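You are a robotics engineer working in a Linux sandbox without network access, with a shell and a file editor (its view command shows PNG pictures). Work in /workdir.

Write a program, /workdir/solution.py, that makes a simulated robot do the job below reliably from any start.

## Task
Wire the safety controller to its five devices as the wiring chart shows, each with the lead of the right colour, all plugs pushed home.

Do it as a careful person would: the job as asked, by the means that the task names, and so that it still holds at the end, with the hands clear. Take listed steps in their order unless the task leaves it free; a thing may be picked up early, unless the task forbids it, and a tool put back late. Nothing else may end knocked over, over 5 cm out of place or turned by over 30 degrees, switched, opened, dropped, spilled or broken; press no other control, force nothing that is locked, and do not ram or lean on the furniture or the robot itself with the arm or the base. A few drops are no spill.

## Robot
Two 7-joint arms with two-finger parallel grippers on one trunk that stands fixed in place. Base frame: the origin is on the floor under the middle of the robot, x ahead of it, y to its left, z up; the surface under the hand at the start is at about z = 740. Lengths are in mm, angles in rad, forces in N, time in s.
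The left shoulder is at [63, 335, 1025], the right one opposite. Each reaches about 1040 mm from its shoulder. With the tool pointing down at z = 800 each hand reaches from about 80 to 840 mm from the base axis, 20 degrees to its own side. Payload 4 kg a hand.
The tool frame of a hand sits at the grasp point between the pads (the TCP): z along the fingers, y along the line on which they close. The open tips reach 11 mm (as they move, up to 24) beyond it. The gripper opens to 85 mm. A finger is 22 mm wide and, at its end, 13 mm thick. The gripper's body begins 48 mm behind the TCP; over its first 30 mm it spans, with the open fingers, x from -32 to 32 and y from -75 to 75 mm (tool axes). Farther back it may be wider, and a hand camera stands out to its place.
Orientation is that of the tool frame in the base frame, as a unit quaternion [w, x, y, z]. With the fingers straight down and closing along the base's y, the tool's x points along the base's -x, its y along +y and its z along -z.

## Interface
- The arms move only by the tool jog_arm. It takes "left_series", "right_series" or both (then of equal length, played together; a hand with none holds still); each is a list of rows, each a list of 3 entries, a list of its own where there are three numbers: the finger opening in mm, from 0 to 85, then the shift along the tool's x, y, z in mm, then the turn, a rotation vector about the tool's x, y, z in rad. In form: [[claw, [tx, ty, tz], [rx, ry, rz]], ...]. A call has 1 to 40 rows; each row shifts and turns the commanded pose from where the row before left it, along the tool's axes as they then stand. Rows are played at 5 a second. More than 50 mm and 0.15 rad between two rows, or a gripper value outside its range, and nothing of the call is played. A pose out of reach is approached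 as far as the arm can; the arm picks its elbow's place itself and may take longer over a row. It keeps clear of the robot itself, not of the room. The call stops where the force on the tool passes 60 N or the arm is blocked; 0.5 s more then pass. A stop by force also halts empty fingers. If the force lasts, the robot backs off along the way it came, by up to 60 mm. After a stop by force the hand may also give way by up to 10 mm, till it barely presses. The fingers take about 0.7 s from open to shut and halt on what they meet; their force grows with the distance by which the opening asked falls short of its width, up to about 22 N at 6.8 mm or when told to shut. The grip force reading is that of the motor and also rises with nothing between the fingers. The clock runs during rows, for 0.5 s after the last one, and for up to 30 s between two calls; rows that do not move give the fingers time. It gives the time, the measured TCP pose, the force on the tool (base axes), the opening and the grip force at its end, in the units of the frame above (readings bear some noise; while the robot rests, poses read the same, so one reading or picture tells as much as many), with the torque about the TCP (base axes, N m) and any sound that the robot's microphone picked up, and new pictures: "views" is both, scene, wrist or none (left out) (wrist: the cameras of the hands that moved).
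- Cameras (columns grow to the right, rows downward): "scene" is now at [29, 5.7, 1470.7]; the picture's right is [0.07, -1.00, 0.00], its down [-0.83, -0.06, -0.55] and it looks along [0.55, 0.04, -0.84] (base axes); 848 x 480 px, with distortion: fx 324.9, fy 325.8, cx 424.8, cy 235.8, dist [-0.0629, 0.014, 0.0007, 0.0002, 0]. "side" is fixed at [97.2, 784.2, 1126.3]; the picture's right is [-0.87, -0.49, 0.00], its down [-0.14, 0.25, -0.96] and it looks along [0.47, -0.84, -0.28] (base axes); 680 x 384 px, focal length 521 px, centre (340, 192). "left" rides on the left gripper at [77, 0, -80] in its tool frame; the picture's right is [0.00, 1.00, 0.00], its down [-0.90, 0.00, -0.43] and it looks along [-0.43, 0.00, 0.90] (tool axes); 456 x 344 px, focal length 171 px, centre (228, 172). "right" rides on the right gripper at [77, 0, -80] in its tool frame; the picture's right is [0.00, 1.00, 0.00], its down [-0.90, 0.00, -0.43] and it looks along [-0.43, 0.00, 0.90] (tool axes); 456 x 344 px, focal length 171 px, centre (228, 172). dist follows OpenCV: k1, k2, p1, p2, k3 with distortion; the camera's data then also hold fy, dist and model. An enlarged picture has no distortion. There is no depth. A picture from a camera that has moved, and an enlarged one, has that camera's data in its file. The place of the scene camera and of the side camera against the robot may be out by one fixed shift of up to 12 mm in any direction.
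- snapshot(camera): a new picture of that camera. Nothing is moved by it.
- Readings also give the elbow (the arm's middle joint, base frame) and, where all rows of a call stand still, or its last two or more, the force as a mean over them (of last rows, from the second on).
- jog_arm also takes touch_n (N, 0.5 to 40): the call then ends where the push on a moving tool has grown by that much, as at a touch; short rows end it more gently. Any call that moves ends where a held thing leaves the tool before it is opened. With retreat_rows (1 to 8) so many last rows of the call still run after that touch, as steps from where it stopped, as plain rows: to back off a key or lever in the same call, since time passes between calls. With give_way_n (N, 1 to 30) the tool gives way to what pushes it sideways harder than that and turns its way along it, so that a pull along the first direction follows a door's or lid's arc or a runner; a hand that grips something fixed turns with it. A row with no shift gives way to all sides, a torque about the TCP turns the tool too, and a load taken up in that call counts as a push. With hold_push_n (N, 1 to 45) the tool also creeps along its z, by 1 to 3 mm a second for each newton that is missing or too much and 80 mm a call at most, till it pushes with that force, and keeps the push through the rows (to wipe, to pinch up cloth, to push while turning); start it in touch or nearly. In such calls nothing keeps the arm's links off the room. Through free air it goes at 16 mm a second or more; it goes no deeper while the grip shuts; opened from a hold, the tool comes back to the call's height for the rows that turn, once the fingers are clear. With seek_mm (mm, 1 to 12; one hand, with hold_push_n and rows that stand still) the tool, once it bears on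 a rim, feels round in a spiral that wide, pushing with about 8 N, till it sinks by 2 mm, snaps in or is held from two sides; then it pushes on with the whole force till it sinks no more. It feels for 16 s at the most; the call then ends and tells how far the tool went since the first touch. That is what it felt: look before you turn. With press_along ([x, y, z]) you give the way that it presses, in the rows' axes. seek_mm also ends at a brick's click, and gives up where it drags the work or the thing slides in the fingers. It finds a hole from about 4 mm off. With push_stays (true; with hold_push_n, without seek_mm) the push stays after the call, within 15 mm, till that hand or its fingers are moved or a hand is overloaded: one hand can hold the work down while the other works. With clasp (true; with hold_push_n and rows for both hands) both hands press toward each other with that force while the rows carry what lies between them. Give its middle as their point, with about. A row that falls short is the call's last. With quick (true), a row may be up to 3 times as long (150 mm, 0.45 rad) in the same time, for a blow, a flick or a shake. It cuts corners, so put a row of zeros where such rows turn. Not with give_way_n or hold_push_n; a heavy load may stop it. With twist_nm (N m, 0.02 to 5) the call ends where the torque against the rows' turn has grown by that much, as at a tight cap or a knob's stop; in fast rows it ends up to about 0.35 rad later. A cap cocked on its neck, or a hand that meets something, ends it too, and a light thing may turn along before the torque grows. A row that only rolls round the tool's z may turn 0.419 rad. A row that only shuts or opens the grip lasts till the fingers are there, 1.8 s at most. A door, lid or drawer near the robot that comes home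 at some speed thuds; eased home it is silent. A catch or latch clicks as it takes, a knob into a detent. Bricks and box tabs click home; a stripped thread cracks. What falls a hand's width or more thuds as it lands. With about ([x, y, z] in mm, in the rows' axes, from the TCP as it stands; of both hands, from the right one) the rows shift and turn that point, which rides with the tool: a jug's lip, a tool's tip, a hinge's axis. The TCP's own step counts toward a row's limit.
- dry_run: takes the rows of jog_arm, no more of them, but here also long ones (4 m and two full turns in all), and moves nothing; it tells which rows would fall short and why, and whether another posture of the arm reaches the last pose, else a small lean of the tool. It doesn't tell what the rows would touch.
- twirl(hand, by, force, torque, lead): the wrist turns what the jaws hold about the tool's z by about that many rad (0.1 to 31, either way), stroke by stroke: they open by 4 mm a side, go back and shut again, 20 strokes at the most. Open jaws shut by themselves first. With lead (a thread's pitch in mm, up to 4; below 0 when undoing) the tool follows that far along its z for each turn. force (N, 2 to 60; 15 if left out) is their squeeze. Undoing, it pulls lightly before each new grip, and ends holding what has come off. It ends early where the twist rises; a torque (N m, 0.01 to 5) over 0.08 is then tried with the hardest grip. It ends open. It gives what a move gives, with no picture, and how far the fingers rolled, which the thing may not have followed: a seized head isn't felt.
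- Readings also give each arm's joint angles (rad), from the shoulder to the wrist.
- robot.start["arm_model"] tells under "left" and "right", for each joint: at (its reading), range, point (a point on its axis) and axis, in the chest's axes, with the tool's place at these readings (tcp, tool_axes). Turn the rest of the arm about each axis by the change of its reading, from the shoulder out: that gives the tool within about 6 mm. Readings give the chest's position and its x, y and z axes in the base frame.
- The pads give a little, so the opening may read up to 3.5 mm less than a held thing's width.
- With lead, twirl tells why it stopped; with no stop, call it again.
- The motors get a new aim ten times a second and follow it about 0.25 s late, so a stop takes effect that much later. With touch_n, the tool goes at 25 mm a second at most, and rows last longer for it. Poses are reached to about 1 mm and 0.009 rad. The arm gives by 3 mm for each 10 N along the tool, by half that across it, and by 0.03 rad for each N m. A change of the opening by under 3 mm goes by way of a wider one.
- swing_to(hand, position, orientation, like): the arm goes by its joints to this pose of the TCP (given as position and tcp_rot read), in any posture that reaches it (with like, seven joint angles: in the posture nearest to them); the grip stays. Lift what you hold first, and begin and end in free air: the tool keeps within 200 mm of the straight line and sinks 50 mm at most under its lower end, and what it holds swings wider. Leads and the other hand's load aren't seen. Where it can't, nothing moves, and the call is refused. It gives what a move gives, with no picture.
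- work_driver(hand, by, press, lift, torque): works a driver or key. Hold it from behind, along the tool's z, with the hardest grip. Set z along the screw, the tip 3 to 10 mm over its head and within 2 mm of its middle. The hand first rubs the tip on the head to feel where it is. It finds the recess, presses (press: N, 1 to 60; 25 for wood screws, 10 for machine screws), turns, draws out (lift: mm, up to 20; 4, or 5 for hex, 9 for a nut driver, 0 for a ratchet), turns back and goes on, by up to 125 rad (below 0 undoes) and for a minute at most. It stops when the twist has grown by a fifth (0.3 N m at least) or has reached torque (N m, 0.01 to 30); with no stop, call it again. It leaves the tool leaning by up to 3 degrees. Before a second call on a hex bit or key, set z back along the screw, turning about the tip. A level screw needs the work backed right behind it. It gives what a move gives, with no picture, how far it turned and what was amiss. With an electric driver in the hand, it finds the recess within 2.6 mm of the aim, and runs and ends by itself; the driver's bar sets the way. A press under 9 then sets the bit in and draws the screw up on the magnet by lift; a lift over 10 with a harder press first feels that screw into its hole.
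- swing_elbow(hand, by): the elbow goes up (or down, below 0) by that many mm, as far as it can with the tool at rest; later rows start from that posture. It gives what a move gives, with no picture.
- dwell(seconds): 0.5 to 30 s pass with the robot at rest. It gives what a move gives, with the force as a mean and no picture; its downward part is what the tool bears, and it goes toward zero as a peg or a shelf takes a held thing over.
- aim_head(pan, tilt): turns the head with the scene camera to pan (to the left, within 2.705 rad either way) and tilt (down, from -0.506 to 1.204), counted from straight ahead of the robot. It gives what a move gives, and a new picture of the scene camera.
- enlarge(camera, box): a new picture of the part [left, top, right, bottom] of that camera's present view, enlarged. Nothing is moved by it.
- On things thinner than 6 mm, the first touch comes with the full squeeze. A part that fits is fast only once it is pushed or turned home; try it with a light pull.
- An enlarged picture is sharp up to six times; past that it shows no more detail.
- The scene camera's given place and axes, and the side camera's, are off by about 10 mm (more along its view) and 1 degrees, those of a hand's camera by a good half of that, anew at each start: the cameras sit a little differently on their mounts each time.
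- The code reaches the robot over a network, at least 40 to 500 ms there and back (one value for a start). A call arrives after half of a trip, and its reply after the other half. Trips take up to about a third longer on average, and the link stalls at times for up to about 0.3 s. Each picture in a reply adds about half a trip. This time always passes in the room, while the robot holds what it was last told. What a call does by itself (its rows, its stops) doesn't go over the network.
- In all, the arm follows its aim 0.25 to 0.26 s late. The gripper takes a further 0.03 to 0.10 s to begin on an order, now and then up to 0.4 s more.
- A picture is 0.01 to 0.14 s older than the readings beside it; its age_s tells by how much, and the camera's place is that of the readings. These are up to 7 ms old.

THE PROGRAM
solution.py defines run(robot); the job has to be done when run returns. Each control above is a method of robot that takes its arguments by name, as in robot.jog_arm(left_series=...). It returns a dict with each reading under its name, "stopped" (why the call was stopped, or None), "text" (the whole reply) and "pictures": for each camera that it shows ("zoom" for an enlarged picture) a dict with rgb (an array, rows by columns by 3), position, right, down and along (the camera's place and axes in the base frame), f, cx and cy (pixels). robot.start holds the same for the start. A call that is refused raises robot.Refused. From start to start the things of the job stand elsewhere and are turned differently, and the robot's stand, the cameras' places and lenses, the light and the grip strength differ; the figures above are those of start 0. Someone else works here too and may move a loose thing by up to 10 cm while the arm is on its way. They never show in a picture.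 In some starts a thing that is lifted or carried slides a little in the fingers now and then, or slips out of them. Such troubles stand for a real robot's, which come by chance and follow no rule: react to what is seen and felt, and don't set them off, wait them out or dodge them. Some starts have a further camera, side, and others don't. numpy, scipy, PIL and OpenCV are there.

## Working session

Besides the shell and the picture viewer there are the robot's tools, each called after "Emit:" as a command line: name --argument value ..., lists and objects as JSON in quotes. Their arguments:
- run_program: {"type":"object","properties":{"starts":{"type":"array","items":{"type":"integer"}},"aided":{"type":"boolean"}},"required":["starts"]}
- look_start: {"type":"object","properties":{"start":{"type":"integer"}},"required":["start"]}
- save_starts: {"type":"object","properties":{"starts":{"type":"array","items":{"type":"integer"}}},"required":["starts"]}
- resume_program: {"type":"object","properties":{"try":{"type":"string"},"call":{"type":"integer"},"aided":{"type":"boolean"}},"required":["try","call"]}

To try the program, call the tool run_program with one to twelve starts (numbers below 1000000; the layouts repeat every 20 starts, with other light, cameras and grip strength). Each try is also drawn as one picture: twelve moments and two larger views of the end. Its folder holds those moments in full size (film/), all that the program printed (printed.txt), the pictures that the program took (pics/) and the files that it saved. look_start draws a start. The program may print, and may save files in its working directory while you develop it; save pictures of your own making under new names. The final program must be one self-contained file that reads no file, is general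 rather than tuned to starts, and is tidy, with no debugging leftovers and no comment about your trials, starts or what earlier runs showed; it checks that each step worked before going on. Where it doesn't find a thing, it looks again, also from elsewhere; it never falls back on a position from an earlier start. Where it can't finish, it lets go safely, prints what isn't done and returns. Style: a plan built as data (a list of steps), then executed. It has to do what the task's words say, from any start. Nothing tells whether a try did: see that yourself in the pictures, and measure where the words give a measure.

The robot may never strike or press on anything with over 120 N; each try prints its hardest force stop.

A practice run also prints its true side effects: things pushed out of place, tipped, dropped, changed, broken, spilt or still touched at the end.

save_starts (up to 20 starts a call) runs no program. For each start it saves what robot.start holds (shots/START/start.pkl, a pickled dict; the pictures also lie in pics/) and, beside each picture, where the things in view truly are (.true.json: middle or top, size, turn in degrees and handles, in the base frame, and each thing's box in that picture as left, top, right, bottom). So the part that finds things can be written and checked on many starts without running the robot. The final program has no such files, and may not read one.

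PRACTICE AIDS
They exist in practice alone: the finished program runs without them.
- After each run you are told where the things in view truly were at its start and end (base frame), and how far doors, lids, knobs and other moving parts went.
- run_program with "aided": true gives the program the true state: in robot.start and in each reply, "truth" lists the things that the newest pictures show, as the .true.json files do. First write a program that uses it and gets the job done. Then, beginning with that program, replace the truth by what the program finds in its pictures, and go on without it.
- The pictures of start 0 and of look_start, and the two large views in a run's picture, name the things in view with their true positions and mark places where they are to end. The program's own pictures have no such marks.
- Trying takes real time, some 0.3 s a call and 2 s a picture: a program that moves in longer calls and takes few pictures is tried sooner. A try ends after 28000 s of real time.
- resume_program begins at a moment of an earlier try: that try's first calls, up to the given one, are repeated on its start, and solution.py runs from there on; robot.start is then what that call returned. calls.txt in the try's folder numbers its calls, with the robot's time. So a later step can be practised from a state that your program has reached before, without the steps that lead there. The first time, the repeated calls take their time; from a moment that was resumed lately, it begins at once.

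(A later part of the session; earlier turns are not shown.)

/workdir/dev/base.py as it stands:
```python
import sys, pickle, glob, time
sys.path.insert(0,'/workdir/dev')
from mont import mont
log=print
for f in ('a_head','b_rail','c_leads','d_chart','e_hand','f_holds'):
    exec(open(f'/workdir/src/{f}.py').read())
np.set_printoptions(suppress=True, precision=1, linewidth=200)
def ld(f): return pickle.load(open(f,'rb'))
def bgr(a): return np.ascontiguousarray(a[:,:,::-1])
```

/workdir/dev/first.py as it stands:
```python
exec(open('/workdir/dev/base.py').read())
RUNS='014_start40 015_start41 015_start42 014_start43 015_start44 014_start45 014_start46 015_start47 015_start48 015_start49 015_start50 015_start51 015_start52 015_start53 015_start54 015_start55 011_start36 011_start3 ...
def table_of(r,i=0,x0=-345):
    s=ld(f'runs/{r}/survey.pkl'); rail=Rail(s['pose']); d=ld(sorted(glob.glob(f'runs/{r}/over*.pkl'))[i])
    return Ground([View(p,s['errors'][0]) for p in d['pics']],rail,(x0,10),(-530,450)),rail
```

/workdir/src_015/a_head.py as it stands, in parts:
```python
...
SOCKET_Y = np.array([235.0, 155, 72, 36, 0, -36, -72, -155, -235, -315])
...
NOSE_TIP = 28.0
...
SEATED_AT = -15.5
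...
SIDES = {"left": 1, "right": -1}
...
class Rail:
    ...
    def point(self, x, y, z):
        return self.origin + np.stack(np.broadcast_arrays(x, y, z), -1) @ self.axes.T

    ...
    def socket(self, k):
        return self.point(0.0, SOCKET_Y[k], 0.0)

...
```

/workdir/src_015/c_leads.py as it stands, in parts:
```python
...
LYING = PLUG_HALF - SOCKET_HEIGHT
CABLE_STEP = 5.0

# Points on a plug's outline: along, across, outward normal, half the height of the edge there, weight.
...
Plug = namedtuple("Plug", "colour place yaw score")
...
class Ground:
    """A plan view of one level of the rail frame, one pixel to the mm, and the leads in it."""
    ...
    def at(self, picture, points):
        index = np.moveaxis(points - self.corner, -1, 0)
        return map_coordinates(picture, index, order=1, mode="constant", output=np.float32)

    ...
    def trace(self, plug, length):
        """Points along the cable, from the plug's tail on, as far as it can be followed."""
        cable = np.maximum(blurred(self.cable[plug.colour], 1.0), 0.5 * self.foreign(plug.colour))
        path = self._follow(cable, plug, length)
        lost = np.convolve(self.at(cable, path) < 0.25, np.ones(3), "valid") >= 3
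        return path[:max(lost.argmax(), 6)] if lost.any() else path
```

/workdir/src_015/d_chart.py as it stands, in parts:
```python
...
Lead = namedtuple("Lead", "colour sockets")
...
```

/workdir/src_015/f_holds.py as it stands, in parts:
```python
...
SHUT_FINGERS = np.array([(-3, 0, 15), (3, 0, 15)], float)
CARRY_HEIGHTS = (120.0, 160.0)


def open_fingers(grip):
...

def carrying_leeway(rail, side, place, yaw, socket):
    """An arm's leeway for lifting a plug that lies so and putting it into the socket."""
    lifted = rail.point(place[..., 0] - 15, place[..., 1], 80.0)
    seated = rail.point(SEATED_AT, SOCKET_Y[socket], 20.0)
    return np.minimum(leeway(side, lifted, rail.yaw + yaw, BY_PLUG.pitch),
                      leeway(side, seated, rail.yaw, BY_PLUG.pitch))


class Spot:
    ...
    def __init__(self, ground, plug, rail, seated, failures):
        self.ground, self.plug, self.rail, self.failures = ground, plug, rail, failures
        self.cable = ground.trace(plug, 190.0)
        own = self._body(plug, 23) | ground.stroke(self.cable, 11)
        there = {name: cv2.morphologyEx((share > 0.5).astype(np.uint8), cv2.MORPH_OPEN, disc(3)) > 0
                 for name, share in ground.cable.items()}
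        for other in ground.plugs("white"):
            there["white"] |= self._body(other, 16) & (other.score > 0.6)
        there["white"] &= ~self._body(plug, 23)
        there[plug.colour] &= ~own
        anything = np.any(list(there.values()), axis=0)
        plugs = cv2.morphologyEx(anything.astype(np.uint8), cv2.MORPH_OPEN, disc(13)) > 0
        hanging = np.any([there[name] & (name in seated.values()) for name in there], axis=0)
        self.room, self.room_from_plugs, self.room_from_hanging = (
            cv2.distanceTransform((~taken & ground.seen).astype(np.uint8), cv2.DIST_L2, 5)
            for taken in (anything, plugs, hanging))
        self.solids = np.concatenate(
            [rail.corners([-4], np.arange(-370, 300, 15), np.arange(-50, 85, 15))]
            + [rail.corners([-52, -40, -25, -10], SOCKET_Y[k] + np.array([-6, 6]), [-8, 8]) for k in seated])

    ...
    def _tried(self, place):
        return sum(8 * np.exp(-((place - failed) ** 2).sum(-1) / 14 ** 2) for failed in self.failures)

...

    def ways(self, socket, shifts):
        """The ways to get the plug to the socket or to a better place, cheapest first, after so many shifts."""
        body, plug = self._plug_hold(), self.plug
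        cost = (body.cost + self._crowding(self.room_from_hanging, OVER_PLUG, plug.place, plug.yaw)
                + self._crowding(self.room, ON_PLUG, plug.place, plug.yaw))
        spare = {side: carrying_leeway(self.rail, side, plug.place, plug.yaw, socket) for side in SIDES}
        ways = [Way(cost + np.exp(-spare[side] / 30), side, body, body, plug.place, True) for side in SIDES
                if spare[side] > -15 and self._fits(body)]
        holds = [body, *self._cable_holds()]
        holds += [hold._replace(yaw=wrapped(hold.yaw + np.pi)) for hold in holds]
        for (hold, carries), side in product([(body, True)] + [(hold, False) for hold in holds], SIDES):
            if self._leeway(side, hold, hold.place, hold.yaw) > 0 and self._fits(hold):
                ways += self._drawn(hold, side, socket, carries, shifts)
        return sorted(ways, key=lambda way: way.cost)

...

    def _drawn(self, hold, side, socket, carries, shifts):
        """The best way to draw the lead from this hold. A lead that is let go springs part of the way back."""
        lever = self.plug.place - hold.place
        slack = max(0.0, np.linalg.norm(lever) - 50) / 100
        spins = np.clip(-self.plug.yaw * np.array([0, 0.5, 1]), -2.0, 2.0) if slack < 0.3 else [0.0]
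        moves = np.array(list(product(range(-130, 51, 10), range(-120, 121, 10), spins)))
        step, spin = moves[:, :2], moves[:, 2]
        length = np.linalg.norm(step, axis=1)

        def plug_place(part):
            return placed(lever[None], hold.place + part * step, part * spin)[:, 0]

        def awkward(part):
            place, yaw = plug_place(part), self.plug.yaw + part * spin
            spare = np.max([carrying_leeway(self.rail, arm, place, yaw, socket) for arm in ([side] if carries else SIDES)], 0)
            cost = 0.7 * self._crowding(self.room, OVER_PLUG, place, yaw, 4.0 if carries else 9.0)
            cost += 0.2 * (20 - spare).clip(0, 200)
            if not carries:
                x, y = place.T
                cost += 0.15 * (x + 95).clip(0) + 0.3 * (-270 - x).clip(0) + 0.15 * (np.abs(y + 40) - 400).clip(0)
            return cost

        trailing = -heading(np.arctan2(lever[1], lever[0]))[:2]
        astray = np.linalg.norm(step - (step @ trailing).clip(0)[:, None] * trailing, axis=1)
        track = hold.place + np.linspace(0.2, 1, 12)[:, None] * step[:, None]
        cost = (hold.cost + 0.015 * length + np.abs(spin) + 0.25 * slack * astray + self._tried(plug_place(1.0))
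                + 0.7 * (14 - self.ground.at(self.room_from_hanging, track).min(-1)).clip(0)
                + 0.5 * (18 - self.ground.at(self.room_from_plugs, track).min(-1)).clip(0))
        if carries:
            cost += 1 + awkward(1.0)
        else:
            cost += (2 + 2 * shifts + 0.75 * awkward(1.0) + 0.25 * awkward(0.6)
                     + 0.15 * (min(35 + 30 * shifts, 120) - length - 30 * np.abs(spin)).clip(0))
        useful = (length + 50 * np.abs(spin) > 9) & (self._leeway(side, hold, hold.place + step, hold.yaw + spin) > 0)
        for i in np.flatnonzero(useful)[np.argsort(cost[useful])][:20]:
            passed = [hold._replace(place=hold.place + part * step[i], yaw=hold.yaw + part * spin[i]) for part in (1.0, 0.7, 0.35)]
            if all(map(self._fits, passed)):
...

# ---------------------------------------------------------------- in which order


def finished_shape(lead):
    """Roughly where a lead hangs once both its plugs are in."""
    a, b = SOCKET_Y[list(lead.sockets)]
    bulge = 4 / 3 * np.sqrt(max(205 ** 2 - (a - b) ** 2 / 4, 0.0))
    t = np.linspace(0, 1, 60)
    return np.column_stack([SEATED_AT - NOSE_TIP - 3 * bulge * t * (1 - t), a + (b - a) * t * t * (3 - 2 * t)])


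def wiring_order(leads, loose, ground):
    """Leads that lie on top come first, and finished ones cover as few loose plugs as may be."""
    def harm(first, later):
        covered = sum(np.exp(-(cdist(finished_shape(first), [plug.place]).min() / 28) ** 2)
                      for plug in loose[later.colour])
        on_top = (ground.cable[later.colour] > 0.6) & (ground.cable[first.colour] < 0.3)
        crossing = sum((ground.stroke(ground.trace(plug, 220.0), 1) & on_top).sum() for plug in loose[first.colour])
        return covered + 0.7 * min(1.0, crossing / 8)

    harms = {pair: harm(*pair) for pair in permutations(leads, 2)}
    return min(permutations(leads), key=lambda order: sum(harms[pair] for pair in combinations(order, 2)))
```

```bash
cd /workdir; python - <<'E'
p='src/f_holds.py'; s=open(p).read()
s=s[:s.index('\n\n# ---------------------------------------------------------------- in which order')]
def rep(a,b,cnt=1):
    global s
    assert s.count(a)>=1,a
    s=s.replace(a,b)
rep('''CARRY_HEIGHTS = (120.0, 160.0)
''','''CARRY_HEIGHTS = (120.0, 160.0)
LOW_CARRY = 90.0
''')
rep('''def carrying_leeway(rail, side, place, yaw, socket):
    """An arm's leeway for lifting a plug that lies so and putting it into the socket."""''','''def carrying_leeway(rail, side, place, yaw, goal):
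    """An arm's leeway for lifting a plug that lies so and taking it to the goal."""''')
rep('rail.point(SEATED_AT, SOCKET_Y[socket], 20.0)','rail.point(SEATED_AT, goal.y, 20.0)')
rep('''        self.solids = np.concatenate(''','''        self.threaded = ground.at(self.room_from_hanging, self.cable[:20]).min() < 4
        self.anchors = [(SEATED_AT - NOSE_TIP, SOCKET_Y[k]) for k, name in seated.items() if name == plug.colour]
        self.solids = np.concatenate(''')
rep('''    def ways(self, socket, shifts):
        """The ways to get the plug to the socket or to a better place, cheapest first, after so many shifts."""''','''    def ways(self, goal, shifts):
        """The ways to get the plug to the goal or to a better place, cheapest first, after so many shifts."""''')
rep('plug.yaw, socket) for side','plug.yaw, goal) for side')
rep('self._drawn(hold, side, socket, carries, shifts)','self._drawn(hold, side, goal, carries, shifts)')
rep('def _drawn(self, hold, side, socket, carries, shifts)','def _drawn(self, hold, side, goal, carries, shifts)')
rep('''            spare = np.max([carrying_leeway(self.rail, arm, place, yaw, socket) for arm in ([side] if carries else SIDES)], 0)
''','''            spare = np.max([carrying_leeway(self.rail, arm, place, yaw, goal) for arm in arms], 0)
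''')
rep('''        length = np.linalg.norm(step, axis=1)
''','''        length = np.linalg.norm(step, axis=1)
        arms = [side] if carries else SIDES
''')
rep('''        cost = (hold.cost + 0.015 * length + np.abs(spin) + 0.25 * slack * astray + self._tried(plug_place(1.0))
                + 0.7 * (14 - self.ground.at(self.room_from_hanging, track).min(-1)).clip(0)
                + 0.5 * (18 - self.ground.at(self.room_from_plugs, track).min(-1)).clip(0))
''','''        clearance = np.minimum.accumulate(self.ground.at(self.room_from_hanging, track), axis=-1)
        cost = (hold.cost + 0.015 * length + np.abs(spin) + 0.25 * slack * astray + self._tried(plug_place(1.0))
                + 0.5 * (14 - clearance[:, -1]).clip(0) + 0.3 * length * (clearance < 8).mean(-1)
                + 0.5 * (18 - self.ground.at(self.room_from_plugs, track).min(-1)).clip(0))
        for anchor in self.anchors:
            tether = CABLE_LENGTH + NOSE_TIP - np.linalg.norm(lever) - 90
            cost += 0.5 * (np.linalg.norm(hold.place + step - anchor, axis=1) - tether).clip(0)
''')
open(p,'w').write(s)

open('src/f_order.py','w').write('''

# ---------------------------------------------------------------- in which order

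# Where a plug is to go: into a socket or, with none, onto the table; and whether it is its lead's left plug.
Goal = namedtuple("Goal", "socket y leftmost")
# A loose lead: its plugs' places from the left, and points along it.
Lying = namedtuple("Lying", "plugs line")

# A plug that is carried farther than this from its fellow tows it along.
SPAN = 305.0
PLUG_SPACING = 60.0
# Beyond the ends of the rail there is room for one lead each: the limits for its inner plug.
BAYS = ((310.0, 345.0), (-395.0, -430.0))
BAY_X = -120.0


def lying(ground, plugs):
    places = np.array(sorted((plug.place for plug in plugs), key=lambda place: -place[1])).reshape(-1, 2)
    halves = [ground.trace(plug, CABLE_LENGTH / 2 + 15) for plug in plugs]
    return Lying(places, np.concatenate([places, *halves]))


def socket_goals(lead, plugs):
    """The left plug goes left and the right one right, so that the lead stays untwisted; the longer way comes first."""
    goals = [Goal(socket, SOCKET_Y[socket], socket == min(lead.sockets)) for socket in sorted(lead.sockets)]
    return goals[::-1] if plugs[:, 1].sum() > SOCKET_Y[list(lead.sockets)].sum() else goals


def bay_goals(inner):
    """The outer plug goes first."""
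    return [Goal(None, inner + np.sign(inner) * PLUG_SPACING, inner > 0), Goal(None, inner, inner < 0)]


def towed(y, carried_to):
    return np.clip(y, carried_to - SPAN, carried_to + SPAN)


def towing_goal(plugs, goal, finished):
    """How far beyond its goal a plug has to be carried to tow its fellow out from beneath the finished leads."""
    way = 1 if goal.leftmost else -1
    own, fellow = way * plugs[::way, 1]
    spans = [np.sort(way * SOCKET_Y[list(lead.sockets)]) for lead in finished]
    edges = [high for low, high in spans if low - 30 < towed(fellow, way * goal.y) < high + 30]
    if edges and own > max(edges) - 20 and max(edges) + 40 + SPAN < way * goal.y + 125:
        return way * (max(edges) + 40 + SPAN)
    return None


def depth_within(outline, place):
    """How far a place lies inside a closed outline; below zero it lies outside."""
    return cv2.pointPolygonTest(outline.astype(np.float32), tuple(map(float, place)), True)


def finished_shape(lead):
    """Roughly where a lead hangs once both its plugs are in."""
    a, b = SOCKET_Y[list(lead.sockets)]
    bulge = 4 / 3 * np.sqrt(max(205 ** 2 - (a - b) ** 2 / 4, 0.0))
    t = np.linspace(0, 1, 60)
    loop = np.column_stack([SEATED_AT - NOSE_TIP - 3 * bulge * t * (1 - t), a + (b - a) * t * t * (3 - 2 * t)])
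    return np.concatenate([[(50, a)], loop, [(50, b)]])


def cover(first, later, plugs):
    """How badly a finished lead gets in the way of a later one whose plugs lie so."""
    harm, goals = 0.0, socket_goals(later, plugs)
    for goal in goals if len(plugs) else ():
        x, y = plugs[0 if goal.leftmost else -1]
        depth = depth_within(finished_shape(first), (x, y if goal is goals[0] else towed(y, goals[0].y)))
        winds_round = not min(first.sockets) < goal.socket < max(first.sockets)
        harm += max(np.exp(-(depth / 28) ** 2), (depth > 0) * (0.6 + 0.4 * winds_round))
    return harm


class Sorting:
    """Chooses the leads to set aside and the order of wiring, so that no plug has to come from beneath a cable."""

    def __init__(self, leads, loose, ground):
        self.leads, self.loose = leads, loose
        self.beneath = {(lower, upper): self._lies_beneath(ground, lower, upper) for lower, upper in permutations(leads, 2)}

    def _lies_beneath(self, ground, lower, upper):
        line = self.loose[lower].line[len(self.loose[lower].plugs):]
        if not len(line) or not len(self.loose[upper].plugs):
            return False
        points = np.concatenate([np.linspace(a, b, 5, endpoint=False) for a, b in zip(line, line[1:])
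                                 if np.linalg.norm(b - a) < 1.5 * CABLE_STEP])
        return ((ground.at(ground.cable[upper.colour], points) > 0.6)
                & (ground.at(ground.cable[lower.colour], points) < 0.3)).sum() >= 3

    def _hook(self, lower, upper, y):
        """How likely a lead that is taken towards y is to drag along one that lies on it."""
        if not self.beneath[lower, upper]:
            return 0.0
        own, other = self.loose[lower], self.loose[upper]
        loop = cv2.convexHull(own.line.astype(np.float32))
        crosses = (y - own.plugs[:, 1].mean()) * (other.plugs[:, 1].mean() - own.plugs[:, 1].mean()) > 0
        return 2.5 if crosses or max(depth_within(loop, place) for place in other.plugs) > 0 else 0.4

    def _bay_choices(self, nearest, farthest):
        """No lead, or any that is near enough to be laid in this bay, with the place for its inner plug."""
        yield {}
        way = np.sign(nearest)
        for lead, own in self.loose.items():
            others = [(way * other.line[:, 1]).max(initial=0) for other in self.loose.values() if other is not own]
            inner = way * np.clip(max(others) + 45, way * nearest, way * farthest)
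            if len(own.plugs) == 2 and 30 < way * (inner - own.plugs[-1 if way > 0 else 0, 1]) < SPAN + 70:
                yield {lead: inner}

    def _best_order(self, aside):
        def plugs(lead):
            if lead in aside:
                return np.array(sorted(((BAY_X, goal.y) for goal in bay_goals(aside[lead])), reverse=True))
            return self.loose[lead].plugs

        harms = {(first, later): cover(first, later, plugs(later)) for first, later in permutations(self.leads, 2)}
        for first, later in harms:
            if first not in aside and later not in aside:
                harms[first, later] += self._hook(first, later, SOCKET_Y[list(first.sockets)].mean())
        moving = sum(0.5 + sum(self._hook(lead, other, y) for other in self.leads if other is not lead)
                     for lead, y in aside.items())
        return min((moving + sum(harms[pair] for pair in combinations(order, 2)), order) for order in permutations(self.leads))

    def order(self):
        return self._best_order({})[1]

    def aside(self):
        """{lead: the place of its inner plug} for the leads that had better be laid in the bays."""
        choices = [{**left, **right} for left, right in product(*(self._bay_choices(*bay) for bay in BAYS))]
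        return min(choices, key=lambda aside: self._best_order(aside)[0])
''')
p='src/c_leads.py'; s=open(p).read()
rep('CABLE_STEP = 5.0\n','CABLE_LENGTH = 440.0\nCABLE_STEP = 5.0\n')
open(p,'w').write(s)
E
sed -i "s/'f_holds'):/'f_holds','f_order'):/" dev/base.py; grep -n "Lead\b" src/d_chart.py
cat > dev/t16.py <<'E'
exec(open('/workdir/dev/first.py').read())
import os
LEADS=[Lead('red',(1,2)),Lead('yellow',(0,3)),Lead('green',(4,8)),Lead('blue',(5,7)),Lead('white',(6,9))]
if not os.path.exists('/tmp/first.pkl'):
    out=[]
    for r in RUNS:
        g,rail=table_of(r); out.append((g.__dict__,{l.colour:[tuple(p) for p in g.plugs(l.colour)[:2]] for l in LEADS}))
        for k in ('relief','rgb','share','coloured'): g.__dict__.pop(k)
        g.cable={k:v.astype(np.float16) for k,v in g.cable.items()}
    pickle.dump(out,open('/tmp/first.pkl','wb'))
for i,(d,pl) in enumerate(ld('/tmp/first.pkl')):
    g=Ground.__new__(Ground); g.__dict__.update(d); g.cable={k:v.astype(np.float32) for k,v in g.cable.items()}
    loose={l:lying(g,[Plug(*p) for p in pl[l.colour]]) for l in LEADS}
    t=time.process_time(); S=Sorting(LEADS,loose,g); a=S.aside(); c,o=S._best_order(a); c0,o0=S._best_order({})
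    print(i,'over:',[u.colour[0]+'/'+l.colour[0] for (l,u),v in S.beneath.items() if v],{k.colour[0]:int(v) for k,v in a.items()},''.join(l.colour[0] for l in o),'%.1f'%c,'| plain',''.join(l.colour[0] for l in o0),'%.1f'%c0,'%.1fs'%(time.process_time()-t))
E
python dev/t16.py
```

```text
5:Lead = namedtuple("Lead", "colour sockets")
72:    return [Lead(COLOURS[i], tuple(sorted(pair))) for i, *pair in zip(colours, ports, devices)]
0 over: ['b/r', 'w/g', 'g/w'] {'y': 310, 'g': -395} wbgry 2.4 | plain wbryg 5.7 0.2s
1 over: ['b/r', 'w/y', 'r/b'] {'w': -395} brygw 2.5 | plain wbryg 4.8 0.2s
2 over: [] {'w': -430} brygw 1.8 | plain wbryg 4.1 0.2s
3 over: ['w/g'] {'w': -395} brygw 1.9 | plain brygw 3.4 0.2s
4 over: ['g/w'] {'g': -395} wbryg 3.0 | plain brygw 3.7 0.1s
5 over: ['b/y', 'y/b'] {'b': 310, 'w': -395} brygw 3.1 | plain brywg 6.4 0.1s
6 over: ['b/r', 'r/b'] {'y': 310, 'w': -395} bgrwy 1.4 | plain wbryg 3.3 0.2s
7 over: ['g/w'] {'y': -395} brygw 3.0 | plain brygw 3.2 0.2s
8 over: [] {'w': -395} brygw 2.4 | plain brygw 4.4 0.2s
9 over: [] {'y': 310, 'w': -417} bgrwy 1.0 | plain brygw 3.5 0.2s
10 over: ['w/y', 'y/b', 'w/b'] {'r': 310, 'w': -395} ybgrw 3.0 | plain wybgr 5.8 0.2s
11 over: ['r/b'] {'r': 310, 'w': -395} brygw 2.6 | plain rygwb 5.6 0.1s
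12 over: ['b/y', 'y/b'] {'b': 345, 'w': -395} brygw 2.5 | plain wbryg 5.9 0.1s
13 over: ['b/y'] {'w': -395} brygw 1.9 | plain brygw 4.0 0.1s
14 over: ['w/y'] {'w': -395} brygw 2.1 | plain wbryg 4.4 0.1s
15 over: ['b/y', 'y/b'] {'b': 329, 'w': -395} brygw 2.7 | plain wbryg 5.6 0.1s
16 over: ['y/w'] {'w': -397} brygw 2.9 | plain rywbg 4.5 0.1s
17 over: ['w/y'] {'w': -430} brygw 2.4 | plain wbryg 4.9 0.1s
18 over: [] {'y': 313, 'w': -400} bgrwy 1.0 | plain wbryg 3.4 0.1s
19 over: ['r/b'] {'y': 310, 'w': -395} bgrwy 1.4 | plain brygw 4.0 0.1s
```

```bash
cd /workdir; cat build.sh; wc -l src/*.py; cat src/a_head.py src/e_hand.py
```

```text
#!/bin/bash
# dev build: ./build.sh ; final build: ./build.sh final
cd /workdir
if [ "$1" = final ]; then cat src/*.py | grep -v '# DEV$' > solution.py
else cat src/a_head.py dev/devlog.py src/[b-z]_*.py > solution.py; fi
python -m py_compile solution.py
  123 src/a_head.py
  140 src/b_rail.py
  188 src/c_leads.py
   72 src/d_chart.py
  149 src/e_hand.py
  157 src/f_holds.py
  130 src/f_order.py
  344 src/g_job.py
 1303 total
"""Wire the safety controller to its five devices as the wiring chart shows.

Lengths are in mm, angles in rad, forces in N. The rail frame has its origin in
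the mouth of the middle port, x into the sockets, y to the left and z up.
"""
from collections import namedtuple
from itertools import combinations, permutations, product

import cv2
import numpy as np
from scipy.ndimage import map_coordinates, median_filter
from scipy.optimize import least_squares, linear_sum_assignment
from scipy.spatial.distance import cdist
from scipy.spatial.transform import Rotation

# The rail: where its ten sockets sit along it, from the left.
SOCKET_Y = np.array([235.0, 155, 72, 36, 0, -36, -72, -155, -235, -315])
PORTS = (2, 3, 4, 5, 6)
DEVICES = (0, 1, 7, 8, 9)
DARK_FACES = (0, 9)
TABLE_Z = 740.0
SOCKET_HEIGHT = 50.0

# A plug, along its axis from its middle.
PLUG_HALF = 8.0
NOSE_TIP = 28.0
GRIP_AT = -4.0
SEATED_AT = -15.5

UP = np.array([0.0, 0.0, 1.0])
FINGERS_DOWN = np.diag([-1.0, 1.0, -1.0])
SIDES = {"left": 1, "right": -1}


class Trouble(Exception):
    """A step did not work out."""


class NotFound(Trouble):
    """A thing was looked for everywhere."""


def turn(vector):
    return Rotation.from_rotvec(vector).as_matrix()


def turn_between(a, b):
    return Rotation.from_matrix(a.T @ b).as_rotvec()


def heading(yaw):
    return np.array([np.cos(yaw), np.sin(yaw), 0.0])


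def wrapped(angle):
    return (angle + np.pi) % (2 * np.pi) - np.pi


def tool_axes(yaw, pitch):
    """The tool pointing down and tipped forward by pitch, facing along yaw."""
    return turn([0, 0, yaw]) @ turn([0, -pitch, 0]) @ FINGERS_DOWN


class Rail:
    """The pose of the rail that carries the controller and the devices."""

    def __init__(self, pose):
        self.pose = np.array(pose, float)
        self.origin, self.yaw = self.pose[:3], self.pose[3]
        self.axes = turn([0, 0, self.yaw])
        self.table = self.origin[2] - SOCKET_HEIGHT

    def point(self, x, y, z):
        return self.origin + np.stack(np.broadcast_arrays(x, y, z), -1) @ self.axes.T

    def local(self, points):
        return (points - self.origin) @ self.axes

    def socket(self, k):
        return self.point(0.0, SOCKET_Y[k], 0.0)

    def corners(self, xs, ys, zs):
        return self.point(*np.array(list(product(xs, ys, zs)), float).T)


class View:
    """A picture, and its camera as shifted and turned on its mount by `error`."""

    def __init__(self, picture, error=np.zeros(6)):
        axes = np.column_stack([picture[k] for k in ("right", "down", "along")])
        self.picture, self.rgb = picture, picture["rgb"]
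        self.position = np.asarray(picture["position"]) + axes @ error[:3]
        self.axes = axes @ turn(error[3:])
        self.f = np.array([picture["f"], picture.get("fy", picture["f"])])
        self.centre = np.array([picture["cx"], picture["cy"]])
        self.k1, self.k2 = picture.get("dist", (0.0, 0.0))[:2]
        self.size = np.array(self.rgb.shape[1::-1])

    def _bulge(self, xy):
        r2 = np.minimum((xy ** 2).sum(-1, keepdims=True), 4.0)
        return 1 + self.k1 * r2 + self.k2 * r2 ** 2

    def project(self, points):
        d = (points - self.position) @ self.axes
        xy = d[..., :2] / np.maximum(d[..., 2:], 1.0)
        return xy * self._bulge(xy) * self.f + self.centre

    def hit(self, pixel, z):
        """Where the ray through a pixel meets the level z."""
        xy = seen = (np.asarray(pixel) - self.centre) / self.f
        for _ in range(5):
            xy = seen / self._bulge(xy)
        ray = self.axes @ np.append(xy, 1.0)
        return self.position + ray * (z - self.position[2]) / ray[2]

    def shows(self, points, margin=0):
        uv = self.project(points)
        return ((uv > margin) & (uv < self.size - margin)).all(-1)

    def sample(self, grid):
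        """The colours at a two-dimensional grid of points."""
        uv = (self.project(grid) - 0.5).astype(np.float32)
        return cv2.remap(self.rgb, uv[..., 0], uv[..., 1], cv2.INTER_LINEAR, borderMode=cv2.BORDER_REPLICATE)


# ---------------------------------------------------------------- the hands

ELBOW_OUT = [-0.9, 0.6, -1.5, 1.7, 0.6, 1.45, 2.3]
PARK = np.array([330.0, 460.0, 1080.0])
OPEN = 85.0
SHOULDER = np.array([63.0, 335.0, 1025.0])
WRIST_BEHIND_TCP = 310.0
WRIST_REACH = 722.0
FINGER_TIP = 24.0
FINGER_HALF_WIDTH = 11.0
# The gripper along the tool's z: z, extent on the camera's side, extent on the other side, half its span.
HULL = np.array([(-140, 100, 48, 76), (-62, 100, 38, 76), (-48, 34, 34, 72), (-32, 20, 20, 49),
                 (-15, 14, 14, 35), (FINGER_TIP, 11, 11, 26)])


def leeway(side, points, yaw, pitch):
    """By how many mm an arm can do better than put its tool there; below zero it can't."""
    yaw = yaw * SIDES[side] + 0 * points[..., 0]
    offset = points * [1, SIDES[side], 1] - SHOULDER
    fingers = np.stack([np.sin(pitch) * np.cos(yaw), np.sin(pitch) * np.sin(yaw), 0 * yaw - np.cos(pitch)], -1)
    inmost = np.maximum(-1.0, np.arctan2(offset[..., 1], offset[..., 0]) - 0.7)
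    return np.minimum(WRIST_REACH - np.linalg.norm(offset - WRIST_BEHIND_TCP * fingers, axis=-1),
                      150 * np.minimum(yaw - inmost, 1.7 - yaw))


def clashes(position, axes, solids, margin=4.0):
    """Whether any of the solid points lies within the gripper."""
    x, y, z = ((solids - position) @ axes).T
    behind, ahead, span = (np.interp(z, HULL[:, 0], extent) + margin for extent in HULL[:, 1:].T)
    return bool(((z < FINGER_TIP) & (x < behind) & (-x < ahead) & (np.abs(y) < span)).any())


class Hand:
    """One arm. `aim` and `aim_axes` are where its tool would rest with no load on it."""

    def __init__(self, robot, side):
        self.robot, self.side = robot, side
        self.reply = robot.start
        self.aim, self.aim_axes = self.position, self.axes
        self.opening = min(self.width, OPEN)
        self.parked = False

    @property
    def position(self):
        return np.array(self.reply[f"{self.side}_position"], float)

    @property
    def axes(self):
        return Rotation.from_quat(np.roll(self.reply[f"{self.side}_tcp_rot"], -1)).as_matrix()

    @property
    def width(self):
        return self.reply[f"{self.side}_width"]

    @property
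    def force(self):
        return np.array(self.reply[f"{self.side}_ft_force"], float)

    def heard(self, sound):
        return any(line.startswith("heard") and sound in line for line in self.reply["text"].splitlines())

    def rows(self, path, step, turn_step):
        """Rows that lead from the present aim through the poses of the path."""
        rows, position, axes = [], self.aim, self.aim_axes
        for goal, goal_axes in path:
            shift, spin = goal - position, turn_between(axes, goal_axes)
            count = int(np.ceil(max(1, np.linalg.norm(shift) / step, np.linalg.norm(spin) / turn_step)))
            for i in range(count):
                now = axes @ turn(spin * i / count)
                rows.append([float(self.opening), (now.T @ shift / count).tolist(), (spin / count).tolist()])
            position, axes = goal, goal_axes
        return rows

    def still(self, count):
        return [[float(self.opening), [0.0] * 3, [0.0] * 3]] * count

    def reaches(self, path):
        rows = self.rows(path, 150, 0.8)[:40]
        text = self.robot.dry_run(**{f"{self.side}_series": rows})["text"]
        log('  dry', self.side, text[:150])  # DEV
        return text.startswith("every")

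    def play(self, rows, **options):
        """Plays rows; returns why they were stopped, or None."""
        self.parked = False
        for first in range(0, len(rows), 40):
            self.reply = self.robot.jog_arm(**{f"{self.side}_series": rows[first:first + 40]}, **options)
            log('     ', self.side, 't', self.reply['clock'], 'p', self.position, 'F', self.reply[self.side + '_ft_force'], 'w', self.width, self.reply['stopped'], [l for l in self.reply['text'].split('\n') if l.startswith('heard')], options.get('touch_n', ''))  # DEV
            if self.reply["stopped"]:
                self.aim, self.aim_axes = self.position, self.axes
                return self.reply["stopped"]
        return None

    def follow(self, path, step=40, rest=0, **options):
        rows = self.rows(path, step, min(0.12, step / 150)) + self.still(rest)
        self.aim, self.aim_axes = path[-1]
        return self.play(rows, **options)

    def move(self, position, axes=None, **options):
        return self.follow([(position, self.aim_axes if axes is None else axes)], **options)

    def travel(self, position, axes=None, **options):
        """A move through free air that has to arrive."""
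        for _ in range(3):
            stopped = self.move(position, axes, **options)
            if not stopped:
                return
            if "left the tool" not in stopped:
                break
        raise Trouble(f"the {self.side} hand was stopped: {stopped}")

    def grip(self, opening):
        self.opening = opening
        self.play(self.still(4))

    def withdraw(self, opening, way, distance):
        """Lets go and backs off, giving slack to any cable that rides on the fingers; ends with them shut and empty."""
        goal = self.aim + distance * way
        for _ in range(6):
            if self.opening != opening:
                self.grip(opening)
            stopped = self.move(goal, step=15, rest=3, touch_n=3)
            pull = self.force * [1, 1, 0]
            if stopped or np.linalg.norm(self.force) > 2.2:
                before = self.aim
                self.move(before + 30 * pull / max(np.linalg.norm(pull), 1.5), step=10, touch_n=5)
                goal = goal + self.aim - before
                continue
            self.grip(0.0)
            if self.width < 1.0:
                return
            opening, goal = opening + 8, goal + 20 * way
        raise Trouble(f"a cable clings to the {self.side} hand")

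    def park(self):
        """Takes the hand out of the head's view, with the elbow out so that the wrist can turn both ways."""
        if self.parked:
            return
        position, axes = PARK * [1, SIDES[self.side], 1], tool_axes(0.2 * SIDES[self.side], 0.0)
        self.travel(position, axes)
        orientation = np.roll(Rotation.from_matrix(axes).as_quat(), 1)
        try:
            self.reply = self.robot.swing_to(hand=self.side, position=position.tolist(),
                                             orientation=orientation.tolist(), like=ELBOW_OUT)
        except self.robot.Refused:
            self.aim, self.aim_axes = self.position, self.axes
        self.parked = True
```

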